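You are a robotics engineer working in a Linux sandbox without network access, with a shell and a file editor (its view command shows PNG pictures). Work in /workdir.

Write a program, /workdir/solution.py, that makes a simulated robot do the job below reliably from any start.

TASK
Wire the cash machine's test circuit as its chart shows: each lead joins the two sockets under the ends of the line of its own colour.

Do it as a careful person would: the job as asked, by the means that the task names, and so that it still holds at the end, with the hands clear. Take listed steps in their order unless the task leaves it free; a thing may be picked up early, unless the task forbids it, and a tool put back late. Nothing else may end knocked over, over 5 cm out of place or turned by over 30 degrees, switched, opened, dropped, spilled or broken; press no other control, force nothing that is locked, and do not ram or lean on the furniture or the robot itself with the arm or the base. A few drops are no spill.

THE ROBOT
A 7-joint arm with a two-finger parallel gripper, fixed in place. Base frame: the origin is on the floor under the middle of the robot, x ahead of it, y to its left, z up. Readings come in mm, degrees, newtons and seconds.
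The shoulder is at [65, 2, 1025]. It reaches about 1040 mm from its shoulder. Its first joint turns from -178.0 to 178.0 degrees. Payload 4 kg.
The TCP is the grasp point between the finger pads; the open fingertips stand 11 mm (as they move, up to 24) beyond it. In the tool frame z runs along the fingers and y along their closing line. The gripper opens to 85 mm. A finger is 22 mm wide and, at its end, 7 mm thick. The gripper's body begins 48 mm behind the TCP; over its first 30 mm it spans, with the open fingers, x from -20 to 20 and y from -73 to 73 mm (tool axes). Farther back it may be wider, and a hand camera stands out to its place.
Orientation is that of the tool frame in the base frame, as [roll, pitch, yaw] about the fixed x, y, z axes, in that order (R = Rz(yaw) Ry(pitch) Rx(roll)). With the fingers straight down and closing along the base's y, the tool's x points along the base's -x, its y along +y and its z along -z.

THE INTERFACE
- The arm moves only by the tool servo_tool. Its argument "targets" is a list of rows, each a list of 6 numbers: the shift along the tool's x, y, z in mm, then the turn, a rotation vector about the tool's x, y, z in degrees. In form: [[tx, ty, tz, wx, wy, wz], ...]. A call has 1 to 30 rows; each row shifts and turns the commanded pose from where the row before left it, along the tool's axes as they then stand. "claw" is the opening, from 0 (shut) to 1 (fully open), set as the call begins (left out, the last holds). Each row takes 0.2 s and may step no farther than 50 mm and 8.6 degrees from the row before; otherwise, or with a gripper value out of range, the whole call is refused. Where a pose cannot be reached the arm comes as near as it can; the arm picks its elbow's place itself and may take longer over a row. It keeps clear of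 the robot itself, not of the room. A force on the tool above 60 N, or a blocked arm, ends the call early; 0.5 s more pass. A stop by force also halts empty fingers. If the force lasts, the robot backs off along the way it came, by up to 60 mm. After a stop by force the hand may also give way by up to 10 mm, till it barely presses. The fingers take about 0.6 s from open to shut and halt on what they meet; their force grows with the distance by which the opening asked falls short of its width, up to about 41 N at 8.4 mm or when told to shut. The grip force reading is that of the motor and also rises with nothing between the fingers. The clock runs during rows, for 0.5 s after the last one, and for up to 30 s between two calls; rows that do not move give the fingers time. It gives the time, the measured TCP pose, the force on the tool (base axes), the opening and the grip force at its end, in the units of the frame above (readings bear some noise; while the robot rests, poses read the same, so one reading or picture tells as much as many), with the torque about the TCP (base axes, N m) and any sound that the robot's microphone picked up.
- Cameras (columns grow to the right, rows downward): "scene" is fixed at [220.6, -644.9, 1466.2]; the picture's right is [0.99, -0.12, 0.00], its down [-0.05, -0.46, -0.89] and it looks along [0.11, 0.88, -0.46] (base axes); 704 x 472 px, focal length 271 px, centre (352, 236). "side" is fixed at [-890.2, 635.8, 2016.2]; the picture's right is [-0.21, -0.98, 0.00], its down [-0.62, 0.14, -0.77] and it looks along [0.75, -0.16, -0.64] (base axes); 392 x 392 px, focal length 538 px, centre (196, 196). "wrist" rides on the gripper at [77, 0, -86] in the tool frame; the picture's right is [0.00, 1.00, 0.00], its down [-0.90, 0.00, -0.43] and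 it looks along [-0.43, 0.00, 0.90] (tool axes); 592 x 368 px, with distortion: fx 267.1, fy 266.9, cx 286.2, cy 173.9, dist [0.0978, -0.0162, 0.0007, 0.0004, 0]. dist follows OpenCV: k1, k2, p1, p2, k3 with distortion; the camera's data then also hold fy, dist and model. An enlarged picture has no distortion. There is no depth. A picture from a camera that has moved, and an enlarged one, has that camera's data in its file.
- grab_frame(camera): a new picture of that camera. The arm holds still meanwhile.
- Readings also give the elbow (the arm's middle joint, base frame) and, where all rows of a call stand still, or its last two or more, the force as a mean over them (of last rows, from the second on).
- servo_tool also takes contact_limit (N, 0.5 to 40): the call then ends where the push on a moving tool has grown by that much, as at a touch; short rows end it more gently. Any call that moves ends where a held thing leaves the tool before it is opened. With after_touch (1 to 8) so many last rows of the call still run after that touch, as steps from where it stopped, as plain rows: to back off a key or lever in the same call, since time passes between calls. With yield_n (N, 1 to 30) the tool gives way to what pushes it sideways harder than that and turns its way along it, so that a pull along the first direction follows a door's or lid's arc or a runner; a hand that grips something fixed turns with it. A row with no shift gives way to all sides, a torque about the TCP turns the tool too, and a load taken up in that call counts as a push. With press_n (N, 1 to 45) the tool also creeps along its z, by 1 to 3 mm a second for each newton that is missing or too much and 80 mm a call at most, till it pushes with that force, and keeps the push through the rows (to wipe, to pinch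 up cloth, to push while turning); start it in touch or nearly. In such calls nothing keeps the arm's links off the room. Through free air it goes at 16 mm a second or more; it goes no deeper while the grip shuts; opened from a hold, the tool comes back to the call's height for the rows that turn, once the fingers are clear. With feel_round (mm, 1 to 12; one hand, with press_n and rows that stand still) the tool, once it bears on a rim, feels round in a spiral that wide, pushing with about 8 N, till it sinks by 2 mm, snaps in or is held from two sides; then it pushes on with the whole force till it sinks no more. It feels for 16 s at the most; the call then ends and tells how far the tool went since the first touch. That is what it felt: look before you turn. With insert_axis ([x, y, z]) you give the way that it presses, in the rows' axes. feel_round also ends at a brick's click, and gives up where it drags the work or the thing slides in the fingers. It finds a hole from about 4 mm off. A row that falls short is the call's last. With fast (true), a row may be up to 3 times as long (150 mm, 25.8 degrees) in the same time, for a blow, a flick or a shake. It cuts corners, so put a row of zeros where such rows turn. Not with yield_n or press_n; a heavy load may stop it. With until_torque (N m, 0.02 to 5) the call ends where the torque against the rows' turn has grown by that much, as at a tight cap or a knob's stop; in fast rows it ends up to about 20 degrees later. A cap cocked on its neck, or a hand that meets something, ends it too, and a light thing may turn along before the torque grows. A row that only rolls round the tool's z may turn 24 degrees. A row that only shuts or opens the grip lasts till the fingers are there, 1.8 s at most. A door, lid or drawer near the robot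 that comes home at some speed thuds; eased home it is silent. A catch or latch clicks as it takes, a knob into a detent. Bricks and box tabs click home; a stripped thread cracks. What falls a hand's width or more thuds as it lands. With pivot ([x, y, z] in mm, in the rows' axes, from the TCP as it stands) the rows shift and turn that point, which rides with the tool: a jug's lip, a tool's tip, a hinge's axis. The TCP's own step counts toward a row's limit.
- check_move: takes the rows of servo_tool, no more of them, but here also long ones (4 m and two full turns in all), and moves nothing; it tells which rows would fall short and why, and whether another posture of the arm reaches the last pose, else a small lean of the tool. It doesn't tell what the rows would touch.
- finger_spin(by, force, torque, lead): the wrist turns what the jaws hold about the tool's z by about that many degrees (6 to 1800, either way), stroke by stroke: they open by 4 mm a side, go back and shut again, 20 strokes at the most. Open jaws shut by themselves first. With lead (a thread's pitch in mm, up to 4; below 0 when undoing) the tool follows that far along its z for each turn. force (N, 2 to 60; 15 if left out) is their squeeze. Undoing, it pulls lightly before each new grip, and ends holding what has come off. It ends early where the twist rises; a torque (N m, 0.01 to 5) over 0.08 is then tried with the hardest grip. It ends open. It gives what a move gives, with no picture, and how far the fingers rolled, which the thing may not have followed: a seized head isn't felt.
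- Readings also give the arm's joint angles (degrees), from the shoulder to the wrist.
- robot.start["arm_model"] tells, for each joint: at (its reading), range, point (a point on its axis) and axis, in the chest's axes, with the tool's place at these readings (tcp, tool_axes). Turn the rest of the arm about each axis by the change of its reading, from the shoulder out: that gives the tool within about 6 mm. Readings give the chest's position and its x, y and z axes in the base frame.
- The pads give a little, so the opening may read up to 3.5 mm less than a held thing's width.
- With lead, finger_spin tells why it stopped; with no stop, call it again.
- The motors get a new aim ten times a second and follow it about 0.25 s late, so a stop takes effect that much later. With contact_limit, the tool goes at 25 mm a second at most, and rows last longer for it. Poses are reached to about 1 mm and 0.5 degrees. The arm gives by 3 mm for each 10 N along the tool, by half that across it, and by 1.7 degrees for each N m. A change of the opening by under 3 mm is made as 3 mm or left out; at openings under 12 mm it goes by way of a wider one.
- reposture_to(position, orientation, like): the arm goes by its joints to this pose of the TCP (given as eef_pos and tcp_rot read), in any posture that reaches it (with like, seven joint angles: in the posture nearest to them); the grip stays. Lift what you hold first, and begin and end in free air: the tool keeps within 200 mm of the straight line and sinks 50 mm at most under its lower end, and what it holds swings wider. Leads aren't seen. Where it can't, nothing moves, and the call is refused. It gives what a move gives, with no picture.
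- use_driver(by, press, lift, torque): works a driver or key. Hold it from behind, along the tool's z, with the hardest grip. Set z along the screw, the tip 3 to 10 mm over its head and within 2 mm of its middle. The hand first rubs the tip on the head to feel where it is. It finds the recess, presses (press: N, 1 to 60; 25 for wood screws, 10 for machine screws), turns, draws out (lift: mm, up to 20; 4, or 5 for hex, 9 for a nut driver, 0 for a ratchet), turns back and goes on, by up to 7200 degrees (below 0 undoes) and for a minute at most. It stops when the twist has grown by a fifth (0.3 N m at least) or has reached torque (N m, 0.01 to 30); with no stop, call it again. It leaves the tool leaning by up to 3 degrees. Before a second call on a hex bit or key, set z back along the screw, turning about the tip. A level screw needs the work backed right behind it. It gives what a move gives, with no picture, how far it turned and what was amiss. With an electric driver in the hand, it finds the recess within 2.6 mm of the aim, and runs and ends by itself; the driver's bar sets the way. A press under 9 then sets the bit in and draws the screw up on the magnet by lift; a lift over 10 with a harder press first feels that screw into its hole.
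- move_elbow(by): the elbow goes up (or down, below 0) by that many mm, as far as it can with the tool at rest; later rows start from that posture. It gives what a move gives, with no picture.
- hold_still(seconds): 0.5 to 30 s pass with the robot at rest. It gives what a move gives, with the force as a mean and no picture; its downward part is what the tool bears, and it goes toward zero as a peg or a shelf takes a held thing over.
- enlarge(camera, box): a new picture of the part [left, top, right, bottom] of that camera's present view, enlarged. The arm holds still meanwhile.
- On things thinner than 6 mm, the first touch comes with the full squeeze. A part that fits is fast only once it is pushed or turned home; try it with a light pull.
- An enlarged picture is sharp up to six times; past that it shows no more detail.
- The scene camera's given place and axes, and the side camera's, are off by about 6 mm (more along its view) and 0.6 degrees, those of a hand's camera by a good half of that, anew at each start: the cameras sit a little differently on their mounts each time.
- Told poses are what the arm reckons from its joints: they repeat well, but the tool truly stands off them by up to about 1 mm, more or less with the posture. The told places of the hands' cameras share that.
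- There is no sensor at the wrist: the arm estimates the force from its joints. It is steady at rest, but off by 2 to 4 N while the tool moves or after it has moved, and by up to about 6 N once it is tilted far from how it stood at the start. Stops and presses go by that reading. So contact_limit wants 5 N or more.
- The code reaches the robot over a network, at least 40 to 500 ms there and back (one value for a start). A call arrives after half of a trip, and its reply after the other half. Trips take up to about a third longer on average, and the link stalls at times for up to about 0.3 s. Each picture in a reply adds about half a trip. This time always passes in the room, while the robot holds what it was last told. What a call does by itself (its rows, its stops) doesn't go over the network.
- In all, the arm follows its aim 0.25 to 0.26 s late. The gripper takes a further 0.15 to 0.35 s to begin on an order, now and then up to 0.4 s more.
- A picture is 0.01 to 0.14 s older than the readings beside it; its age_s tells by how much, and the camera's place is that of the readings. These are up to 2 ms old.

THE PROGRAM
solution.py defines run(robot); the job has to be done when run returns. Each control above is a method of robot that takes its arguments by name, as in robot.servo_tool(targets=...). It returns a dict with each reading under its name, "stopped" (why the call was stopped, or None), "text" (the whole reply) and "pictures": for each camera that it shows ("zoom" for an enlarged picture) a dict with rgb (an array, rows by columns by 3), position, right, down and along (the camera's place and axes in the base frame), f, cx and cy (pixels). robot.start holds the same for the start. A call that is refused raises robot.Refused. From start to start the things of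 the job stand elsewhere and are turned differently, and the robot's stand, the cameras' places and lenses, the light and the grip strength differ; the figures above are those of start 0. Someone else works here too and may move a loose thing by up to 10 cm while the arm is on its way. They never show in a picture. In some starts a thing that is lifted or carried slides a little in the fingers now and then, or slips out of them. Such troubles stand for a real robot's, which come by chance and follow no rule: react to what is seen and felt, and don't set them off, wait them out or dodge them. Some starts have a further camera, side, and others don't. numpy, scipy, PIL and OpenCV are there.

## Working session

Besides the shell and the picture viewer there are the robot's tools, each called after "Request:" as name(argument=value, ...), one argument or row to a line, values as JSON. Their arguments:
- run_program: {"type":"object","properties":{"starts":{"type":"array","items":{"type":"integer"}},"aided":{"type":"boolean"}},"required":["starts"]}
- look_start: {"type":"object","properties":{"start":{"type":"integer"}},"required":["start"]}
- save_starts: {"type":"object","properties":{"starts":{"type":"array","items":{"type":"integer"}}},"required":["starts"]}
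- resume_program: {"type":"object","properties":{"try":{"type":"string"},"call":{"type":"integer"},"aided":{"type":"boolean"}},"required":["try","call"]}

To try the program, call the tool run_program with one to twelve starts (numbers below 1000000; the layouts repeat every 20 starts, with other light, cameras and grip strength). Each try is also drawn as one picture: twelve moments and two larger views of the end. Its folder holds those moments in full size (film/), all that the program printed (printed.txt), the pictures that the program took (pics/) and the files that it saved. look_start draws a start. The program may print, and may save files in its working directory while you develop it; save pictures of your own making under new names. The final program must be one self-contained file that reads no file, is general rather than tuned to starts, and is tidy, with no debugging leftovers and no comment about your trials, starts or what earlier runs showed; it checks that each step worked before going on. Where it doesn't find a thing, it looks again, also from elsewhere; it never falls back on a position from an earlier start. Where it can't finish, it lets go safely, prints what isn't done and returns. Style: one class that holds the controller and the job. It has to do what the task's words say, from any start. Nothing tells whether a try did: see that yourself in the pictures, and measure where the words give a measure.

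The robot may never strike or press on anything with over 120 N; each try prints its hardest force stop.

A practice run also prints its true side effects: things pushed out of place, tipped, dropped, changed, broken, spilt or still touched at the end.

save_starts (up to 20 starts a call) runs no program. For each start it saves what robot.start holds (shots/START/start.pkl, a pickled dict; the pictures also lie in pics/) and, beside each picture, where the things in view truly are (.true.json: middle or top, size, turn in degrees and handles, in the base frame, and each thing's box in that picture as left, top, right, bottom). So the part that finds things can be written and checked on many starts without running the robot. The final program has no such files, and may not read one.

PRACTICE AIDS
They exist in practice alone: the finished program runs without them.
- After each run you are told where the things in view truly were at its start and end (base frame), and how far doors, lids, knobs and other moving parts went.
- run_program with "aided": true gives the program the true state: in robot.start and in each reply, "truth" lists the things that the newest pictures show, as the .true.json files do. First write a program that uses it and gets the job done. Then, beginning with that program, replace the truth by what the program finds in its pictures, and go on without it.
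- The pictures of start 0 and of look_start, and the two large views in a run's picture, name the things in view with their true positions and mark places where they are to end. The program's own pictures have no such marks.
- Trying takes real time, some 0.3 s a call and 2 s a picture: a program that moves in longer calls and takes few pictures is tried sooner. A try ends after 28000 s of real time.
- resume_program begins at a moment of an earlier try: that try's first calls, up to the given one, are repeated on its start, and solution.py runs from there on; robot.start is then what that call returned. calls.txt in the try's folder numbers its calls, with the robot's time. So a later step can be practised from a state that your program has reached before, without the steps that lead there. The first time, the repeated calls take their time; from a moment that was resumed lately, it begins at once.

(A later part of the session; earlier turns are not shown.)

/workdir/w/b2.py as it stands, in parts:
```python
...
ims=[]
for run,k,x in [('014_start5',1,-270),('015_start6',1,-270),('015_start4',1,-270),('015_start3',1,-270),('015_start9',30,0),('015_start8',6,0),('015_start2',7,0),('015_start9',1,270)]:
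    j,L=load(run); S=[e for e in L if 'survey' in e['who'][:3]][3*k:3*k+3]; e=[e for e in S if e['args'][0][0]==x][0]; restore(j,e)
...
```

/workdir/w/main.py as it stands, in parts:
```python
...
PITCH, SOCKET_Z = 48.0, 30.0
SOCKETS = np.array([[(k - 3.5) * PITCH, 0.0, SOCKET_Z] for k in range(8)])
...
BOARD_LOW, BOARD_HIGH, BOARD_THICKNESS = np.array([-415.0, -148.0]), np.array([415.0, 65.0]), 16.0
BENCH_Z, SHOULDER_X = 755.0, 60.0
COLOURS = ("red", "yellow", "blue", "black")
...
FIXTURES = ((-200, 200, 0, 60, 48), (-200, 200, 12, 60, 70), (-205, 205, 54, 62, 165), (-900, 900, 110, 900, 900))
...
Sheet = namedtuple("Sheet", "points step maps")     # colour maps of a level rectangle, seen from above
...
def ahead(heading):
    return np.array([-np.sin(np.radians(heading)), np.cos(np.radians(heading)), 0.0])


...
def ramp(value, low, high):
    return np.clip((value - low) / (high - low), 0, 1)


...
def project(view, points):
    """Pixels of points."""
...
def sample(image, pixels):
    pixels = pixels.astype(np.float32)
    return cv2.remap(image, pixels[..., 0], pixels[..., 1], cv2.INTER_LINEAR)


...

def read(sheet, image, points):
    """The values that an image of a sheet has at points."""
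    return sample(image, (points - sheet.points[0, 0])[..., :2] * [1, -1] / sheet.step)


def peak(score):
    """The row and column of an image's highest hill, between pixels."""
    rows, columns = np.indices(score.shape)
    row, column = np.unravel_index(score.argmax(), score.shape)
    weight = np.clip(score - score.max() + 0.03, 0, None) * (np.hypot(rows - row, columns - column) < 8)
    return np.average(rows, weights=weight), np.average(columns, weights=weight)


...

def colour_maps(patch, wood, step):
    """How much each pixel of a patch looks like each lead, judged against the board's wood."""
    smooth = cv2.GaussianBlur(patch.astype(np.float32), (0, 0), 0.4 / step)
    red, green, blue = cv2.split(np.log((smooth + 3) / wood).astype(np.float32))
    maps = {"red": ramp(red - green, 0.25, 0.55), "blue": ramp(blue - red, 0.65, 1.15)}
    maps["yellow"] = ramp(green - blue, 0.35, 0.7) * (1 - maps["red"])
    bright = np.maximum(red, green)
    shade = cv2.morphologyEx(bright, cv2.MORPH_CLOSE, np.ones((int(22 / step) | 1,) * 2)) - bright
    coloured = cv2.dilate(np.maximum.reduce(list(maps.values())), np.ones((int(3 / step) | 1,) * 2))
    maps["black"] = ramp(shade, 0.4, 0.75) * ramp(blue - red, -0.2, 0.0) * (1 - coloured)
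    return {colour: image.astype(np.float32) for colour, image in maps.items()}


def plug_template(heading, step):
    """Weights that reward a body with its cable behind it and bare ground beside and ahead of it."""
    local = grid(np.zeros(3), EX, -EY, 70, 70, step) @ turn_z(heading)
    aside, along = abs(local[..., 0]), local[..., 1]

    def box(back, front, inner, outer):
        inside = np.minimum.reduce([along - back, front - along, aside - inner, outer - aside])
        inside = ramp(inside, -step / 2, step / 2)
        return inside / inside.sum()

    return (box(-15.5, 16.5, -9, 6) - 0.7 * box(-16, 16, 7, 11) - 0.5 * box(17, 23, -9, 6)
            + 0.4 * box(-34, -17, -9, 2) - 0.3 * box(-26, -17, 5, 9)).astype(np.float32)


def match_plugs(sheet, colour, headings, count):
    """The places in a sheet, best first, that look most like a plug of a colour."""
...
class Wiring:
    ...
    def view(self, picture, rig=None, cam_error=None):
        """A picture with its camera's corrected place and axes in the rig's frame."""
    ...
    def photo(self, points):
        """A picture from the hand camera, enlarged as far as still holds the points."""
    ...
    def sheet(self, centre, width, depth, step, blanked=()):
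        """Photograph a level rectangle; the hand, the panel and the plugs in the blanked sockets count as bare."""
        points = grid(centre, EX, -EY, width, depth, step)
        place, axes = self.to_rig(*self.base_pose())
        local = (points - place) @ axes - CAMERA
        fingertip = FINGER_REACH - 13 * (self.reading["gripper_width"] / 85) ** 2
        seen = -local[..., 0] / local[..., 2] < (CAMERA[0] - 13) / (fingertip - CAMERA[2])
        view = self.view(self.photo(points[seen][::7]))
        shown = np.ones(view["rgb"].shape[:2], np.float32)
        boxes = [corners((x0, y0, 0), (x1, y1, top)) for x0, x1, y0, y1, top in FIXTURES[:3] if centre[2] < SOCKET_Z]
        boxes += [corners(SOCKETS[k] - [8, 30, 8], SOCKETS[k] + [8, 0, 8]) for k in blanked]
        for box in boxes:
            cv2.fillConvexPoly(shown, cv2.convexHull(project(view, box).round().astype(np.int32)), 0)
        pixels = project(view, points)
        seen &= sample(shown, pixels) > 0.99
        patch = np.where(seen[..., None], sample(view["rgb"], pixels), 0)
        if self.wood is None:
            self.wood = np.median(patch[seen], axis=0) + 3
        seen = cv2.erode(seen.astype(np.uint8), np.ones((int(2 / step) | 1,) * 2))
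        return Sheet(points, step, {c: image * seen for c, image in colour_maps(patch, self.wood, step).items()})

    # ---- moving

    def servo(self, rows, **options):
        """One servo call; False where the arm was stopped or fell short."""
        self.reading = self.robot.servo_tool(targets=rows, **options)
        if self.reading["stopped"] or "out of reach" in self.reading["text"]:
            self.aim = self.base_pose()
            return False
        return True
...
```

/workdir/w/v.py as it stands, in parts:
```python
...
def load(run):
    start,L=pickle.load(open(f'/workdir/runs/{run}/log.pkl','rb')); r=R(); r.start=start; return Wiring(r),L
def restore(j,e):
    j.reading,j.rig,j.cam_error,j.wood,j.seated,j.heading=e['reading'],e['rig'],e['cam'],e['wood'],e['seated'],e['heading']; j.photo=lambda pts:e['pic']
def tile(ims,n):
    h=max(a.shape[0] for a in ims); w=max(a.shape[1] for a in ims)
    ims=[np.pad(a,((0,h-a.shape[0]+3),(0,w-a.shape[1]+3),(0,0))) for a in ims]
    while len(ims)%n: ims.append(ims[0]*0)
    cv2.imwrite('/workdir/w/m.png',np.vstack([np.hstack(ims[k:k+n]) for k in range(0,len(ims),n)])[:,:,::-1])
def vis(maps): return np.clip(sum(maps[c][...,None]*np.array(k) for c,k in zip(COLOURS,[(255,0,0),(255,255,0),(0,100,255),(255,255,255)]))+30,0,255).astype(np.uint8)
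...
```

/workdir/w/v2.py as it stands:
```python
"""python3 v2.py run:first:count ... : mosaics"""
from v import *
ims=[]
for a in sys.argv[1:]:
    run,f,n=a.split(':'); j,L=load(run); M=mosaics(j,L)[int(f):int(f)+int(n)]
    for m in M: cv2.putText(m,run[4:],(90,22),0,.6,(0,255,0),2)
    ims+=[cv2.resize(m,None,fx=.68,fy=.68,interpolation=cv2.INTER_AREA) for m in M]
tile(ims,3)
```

View /workdir/w/m.png

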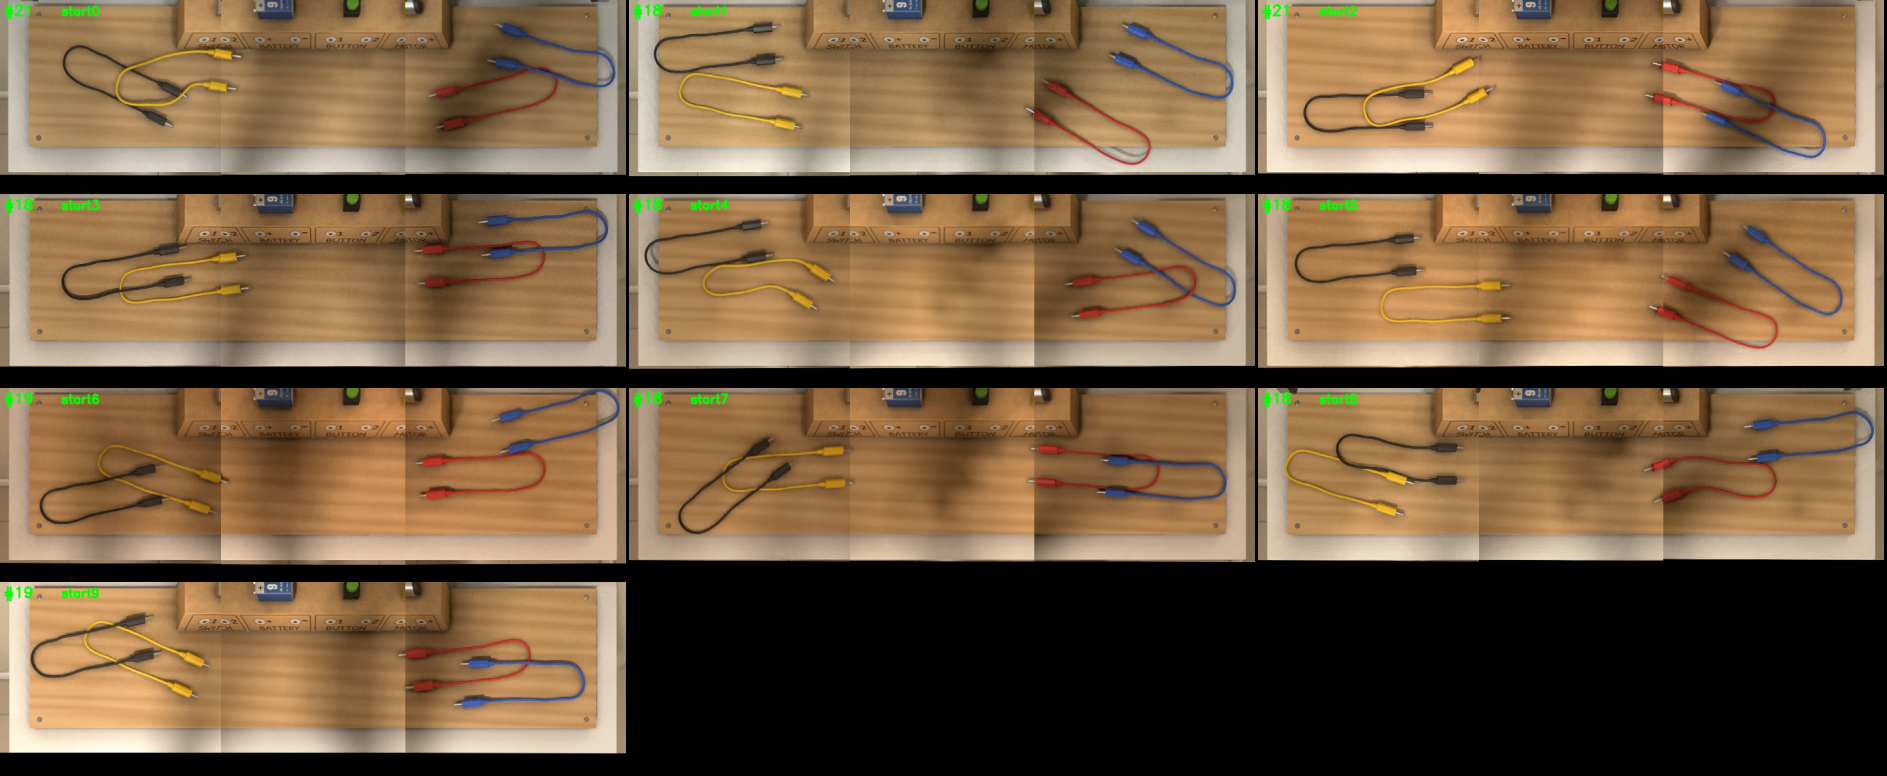

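```bash
cd /workdir; sed -n 470,505p w/main.py; cd w; python3 v2.py 014_start5:0:9 015_start1:0:9
```

```text
        def misses(x):
            views = [self.view(picture, x[:4], x[4:]) for picture in pictures]
            rings = [(project(views[n], socket) - pixel) * np.linalg.norm(views[n]["at"] - socket)
                     / views[n]["lens"][0, 0] for n, socket, pixel in sights]
            return np.r_[x[4:7] * 0.05, x[7:] * 0.8, 0 if board_z is None else (x[2] - board_z) * 3, np.ravel(rings)]

        fit = least_squares(misses, np.r_[self.rig, self.cam_error], loss="soft_l1", f_scale=0.7)
        self.rig, self.cam_error = fit.x[:4], fit.x[4:]
        return abs(fit.fun[7:]).mean()

    def touch_board(self):
        """The board's height in the base frame, felt with the shut fingertips at a bare place."""
        bare = self.bare_distance(self.board)
        spots = grid(np.array([0, -85, 0.0]), EX, EY, 300, 70, 10).reshape(-1, 1, 3)
        spot = spots[(np.minimum(read(self.board, bare, spots), 35) - 0.02 * abs(spots[..., 0])).argmax(), 0]
        self.fly(at_height(spot, FINGER_REACH + 18), 0, opening=0)
        felt = not self.go((at_height(spot, FINGER_REACH - 16), 0), step=2, contact_limit=6)
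        level = self.reading["eef_pos"][2] - FINGER_REACH
        self.go((at_height(spot, CARRY_Z), 0))
        if not felt:
            raise Stuck("the board wasn't felt where it was seen")
        return level

    def calibrate(self):
        """Measure the rig and the hand camera by the sockets, seen from far and near, and by a touch."""
        pictures = []

        def look(views):
            for x, y, z, heading, sockets in views:
                self.fly(np.array([x, y, z], float), heading, opening=85)
                pictures.append(self.photo([SOCKETS[k] + [a, 0, a] for k in sockets for a in (-20, 20)]))

        look([(x, -60, 220, 0, range(8)) for x in (0, -240, 240)] + [(0, -60, 120, 0, range(8))])
        self.fit_cameras(pictures, None, 10)
        self.survey()
        board_z = self.touch_board()
```

View /workdir/w/m.png

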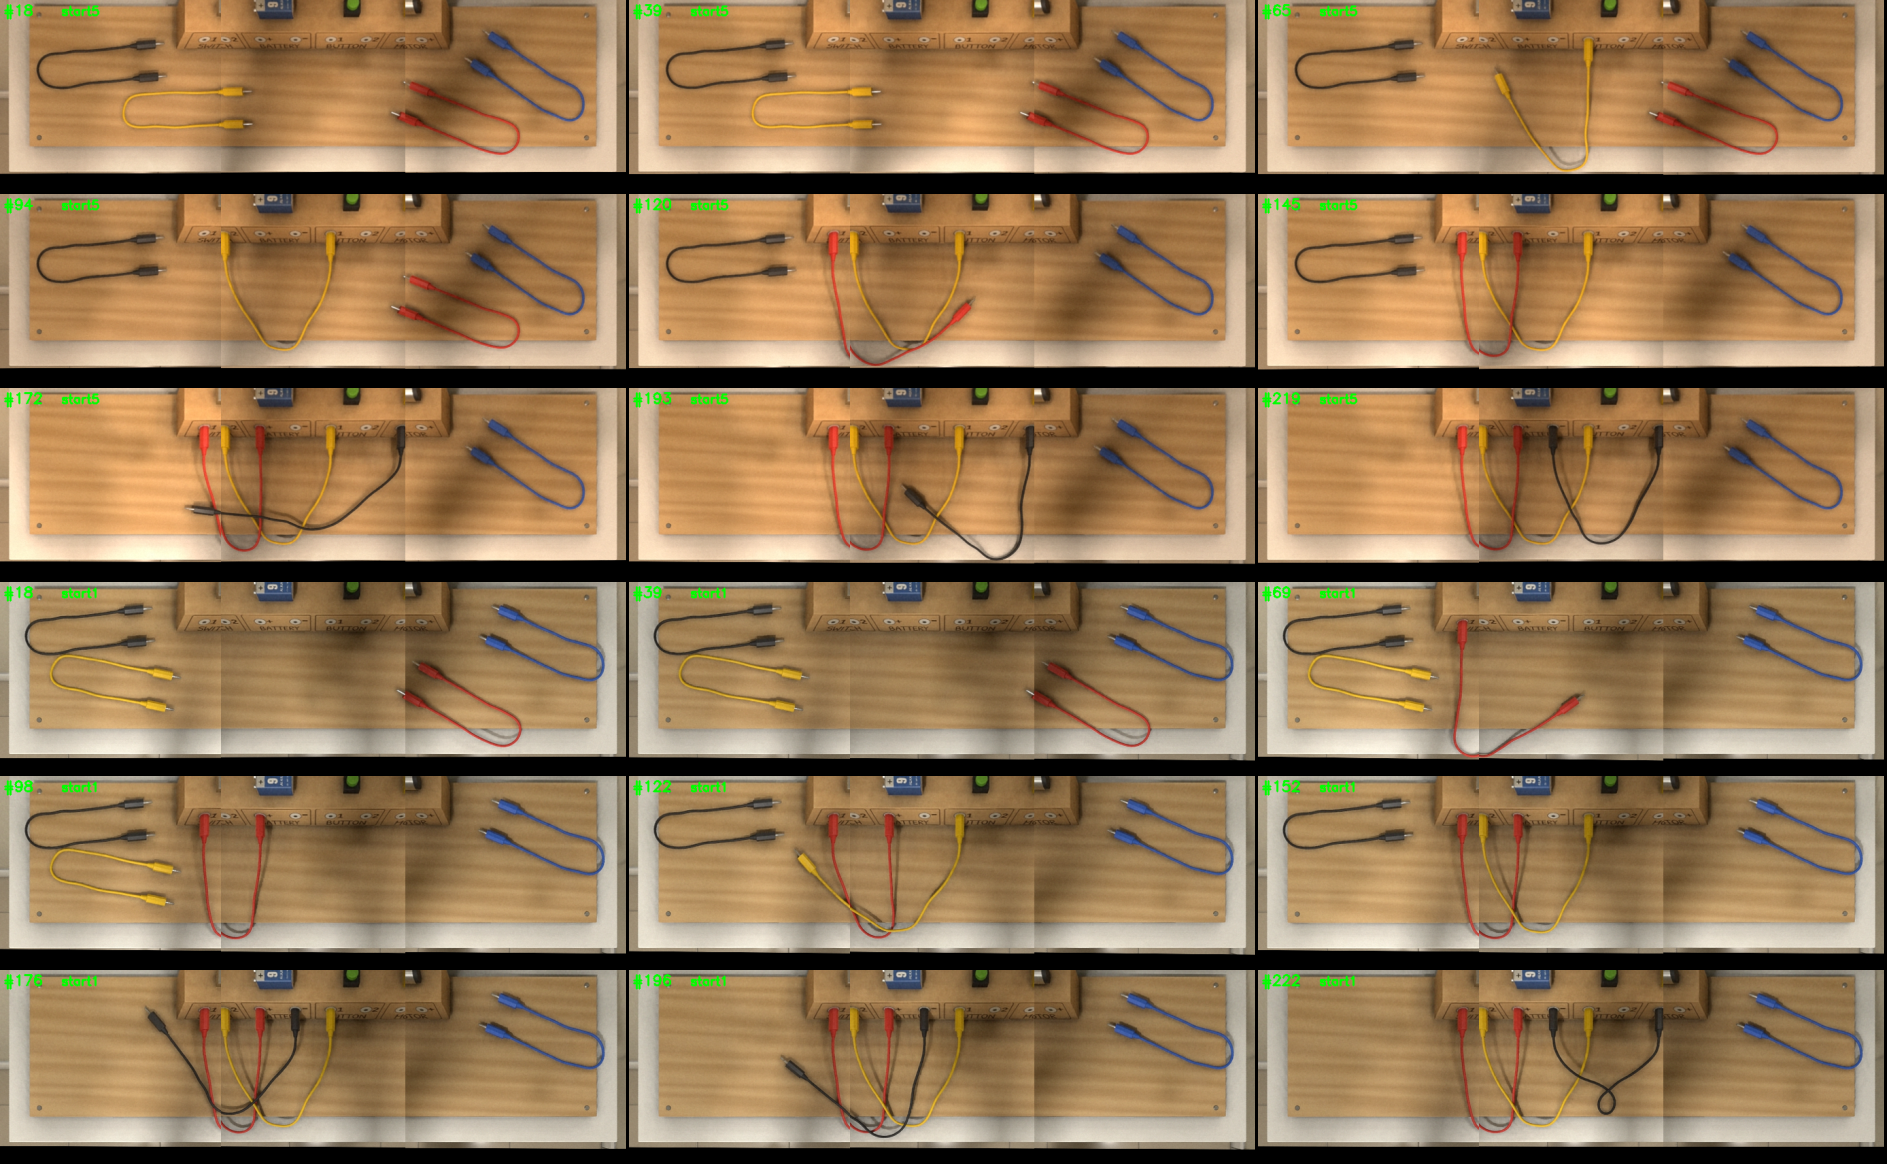

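```bash
cd /workdir/w; python3 v2.py 015_start0:1:6 015_start2:1:6 015_start3:1:9
```

```text
(no output)
```

View /workdir/w/m.png

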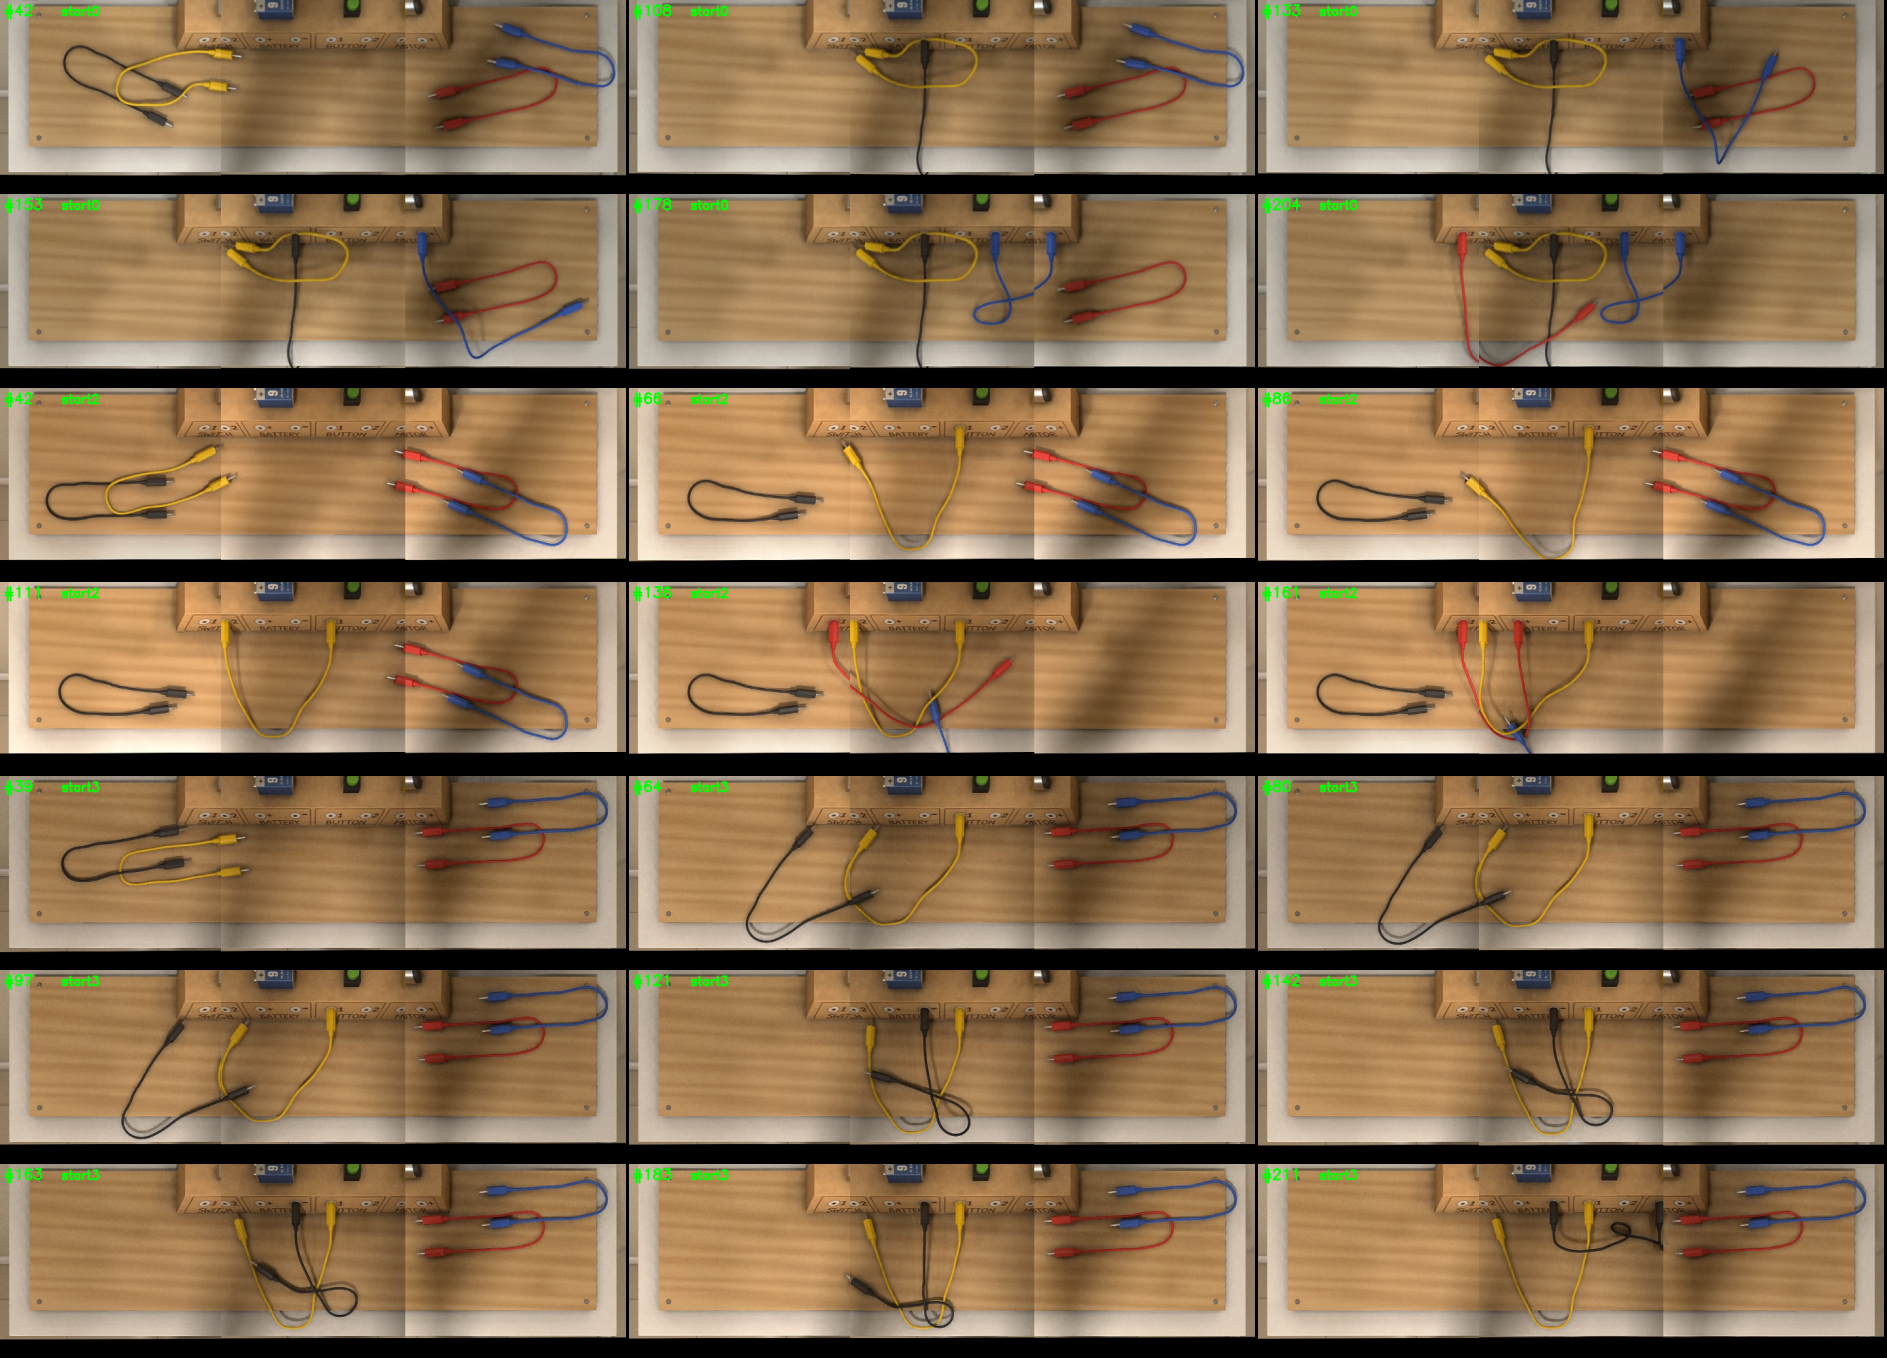

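```bash
cd /workdir/w; python3 v2.py 015_start4:1:6 015_start6:1:6 015_start8:1:6 015_start7:1:6
```

```text
(no output)
```

View /workdir/w/m.png

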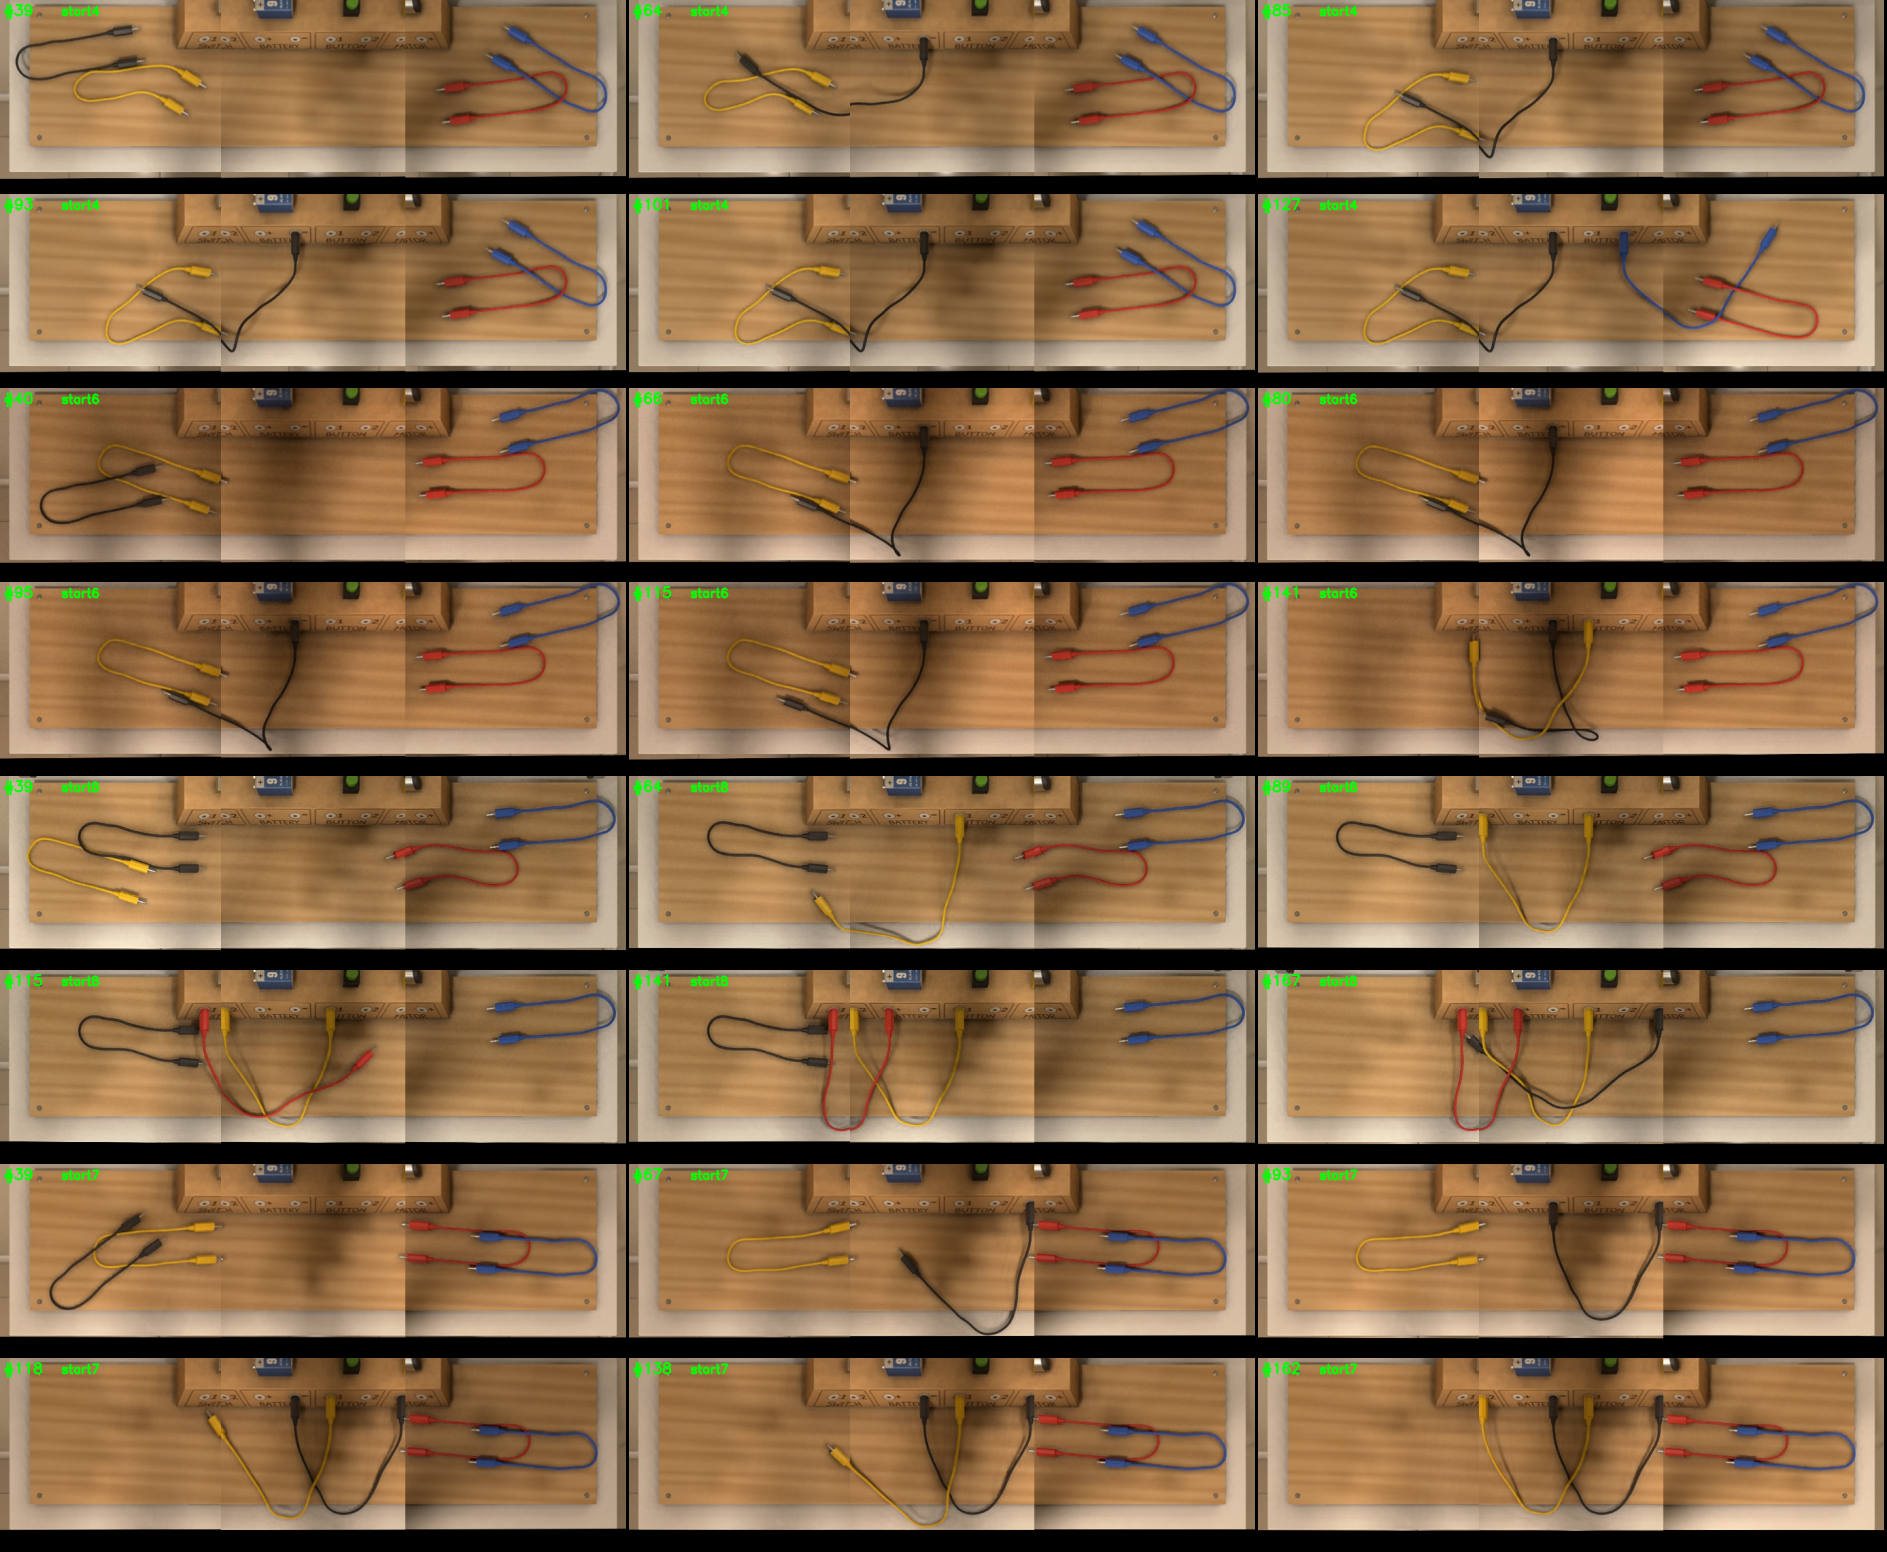

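```bash
cd /workdir/w; cp main.py main_v1.py; python3 - <<'E'
import re
s=open('main.py').read()
a=s.index('def colour_maps'); b=s.index('def plug_template')
s=s[:a]+'''def colour_maps(patch, wood, step):
    """How much each pixel of a patch looks like each lead, judged against the board's wood."""
    smooth = cv2.GaussianBlur(patch.astype(np.float32), (0, 0), 0.4 / step)
    red, green, blue = cv2.split(np.log((smooth + 3) / wood).astype(np.float32))
    maps = {"red": ramp(red - green, 0.25, 0.55), "blue": ramp(blue - red, 0.65, 1.15)}
    maps["yellow"] = ramp(green - blue, 0.35, 0.7) * (1 - maps["red"])
    window = np.ones((int(22 / step) | 1,) * 2)
    shade = cv2.morphologyEx(np.maximum(red, green), cv2.MORPH_BLACKHAT, window)
    grey = cv2.morphologyEx(np.clip(blue - red, 0, 0.5), cv2.MORPH_TOPHAT, window)
    coloured = cv2.dilate(np.maximum.reduce(list(maps.values())), np.ones((int(2 / step) | 1,) * 2))
    maps["black"] = ramp(shade + 1.2 * grey, 0.7, 1.05) * ramp(blue - red, -0.2, 0.0) * (1 - coloured)
    return {colour: image.astype(np.float32) for colour, image in maps.items()}


'''+s[b:]
a=s.index('        view = self.view(self.photo(points[seen][::7]))'); b=s.index('    # ---- moving')
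s=s[:a]+'''        view = self.view(self.photo(points[seen][::7]))
        pixels = project(view, points)
        seen &= (abs(pixels * 2 / view["rgb"].shape[1::-1] - 1) < 0.99).all(2)
        seen &= (abs(points[..., 0]) < SHELF_HALF_WIDTH) & (points[..., 1] > SHELF_FRONT)
        boxes = [((x0, y0, 0), (x1, y1, top)) for x0, x1, y0, y1, top in FIXTURES if centre[2] < SOCKET_Z]
        for low, high in boxes + [(SOCKETS[k] - [8, 30, 8], SOCKETS[k] + [8, 0, 8]) for k in blanked]:
            seen &= ~hidden(points, view["at"], low, high)
        patch = sample(view["rgb"], pixels)
        if self.wood is None:
            self.wood = np.median(patch[seen], axis=0) + 3
        patch[~seen] = np.median(patch[seen], axis=0)
        return Sheet(points, step, colour_maps(patch, self.wood, step))

'''+s[b:]
s=s.replace('''def read(sheet, image, points):''','''def hidden(points, eye, low, high):
    """Which points a box hides from an eye."""
    ways = points - eye + 1e-9
    near, far = (low - eye) / ways, (high - eye) / ways
    return np.minimum(near, far).max(-1) < np.minimum(np.maximum(near, far).min(-1), 1)


def read(sheet, image, points):''')
s=s.replace('''BENCH_Z, SHOULDER_X =''','''SHELF_HALF_WIDTH, SHELF_FRONT = 432.0, -184.0
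BENCH_Z, SHOULDER_X =''')
s=s.replace('''def peak(score):''','''def peak(score):''')
open('main.py','w').write(s)
E
cat > b3.py <<'E'
from v import *
ims=[]
for run,k,x in [('014_start5',1,-270),('015_start6',1,-270),('015_start4',1,-270),('015_start3',1,-270),('015_start9',30,0),('015_start8',6,0),('015_start2',7,0),('015_start9',1,270),('015_start7',1,-270),('015_start0',1,-270),('015_start3',5,0),('015_start6',6,0)]:
    j,L=load(run); S=[e for e in L if 'survey' in e['who'][:3]][3*k:3*k+3]; e=[e for e in S if e['args'][0][0]==x][0]; restore(j,e)
    sh=j.sheet(*e['args']); rgb=sample(e['pic']['rgb'],project(j.view(e['pic']),sh.points))
    m=vis(sh.maps).copy()
    for p in match_plugs(sh,'black',np.arange(0,360,10),3):
        q=(p.at-sh.points[0,0])[:2]*[1,-1]; d=ahead(p.heading)[:2]*[25,-25]
        cv2.arrowedLine(m,tuple(q.astype(int).tolist()),tuple((q+d).astype(int).tolist()),(0,255,0),1); cv2.putText(m,'%.2f'%p.score,tuple((q+[5,-8]).astype(int).tolist()),0,.45,(0,255,0),1)
    ims+=[rgb,m]
tile(ims,4)
E
python3 b3.py
```

```text
(no output)
```

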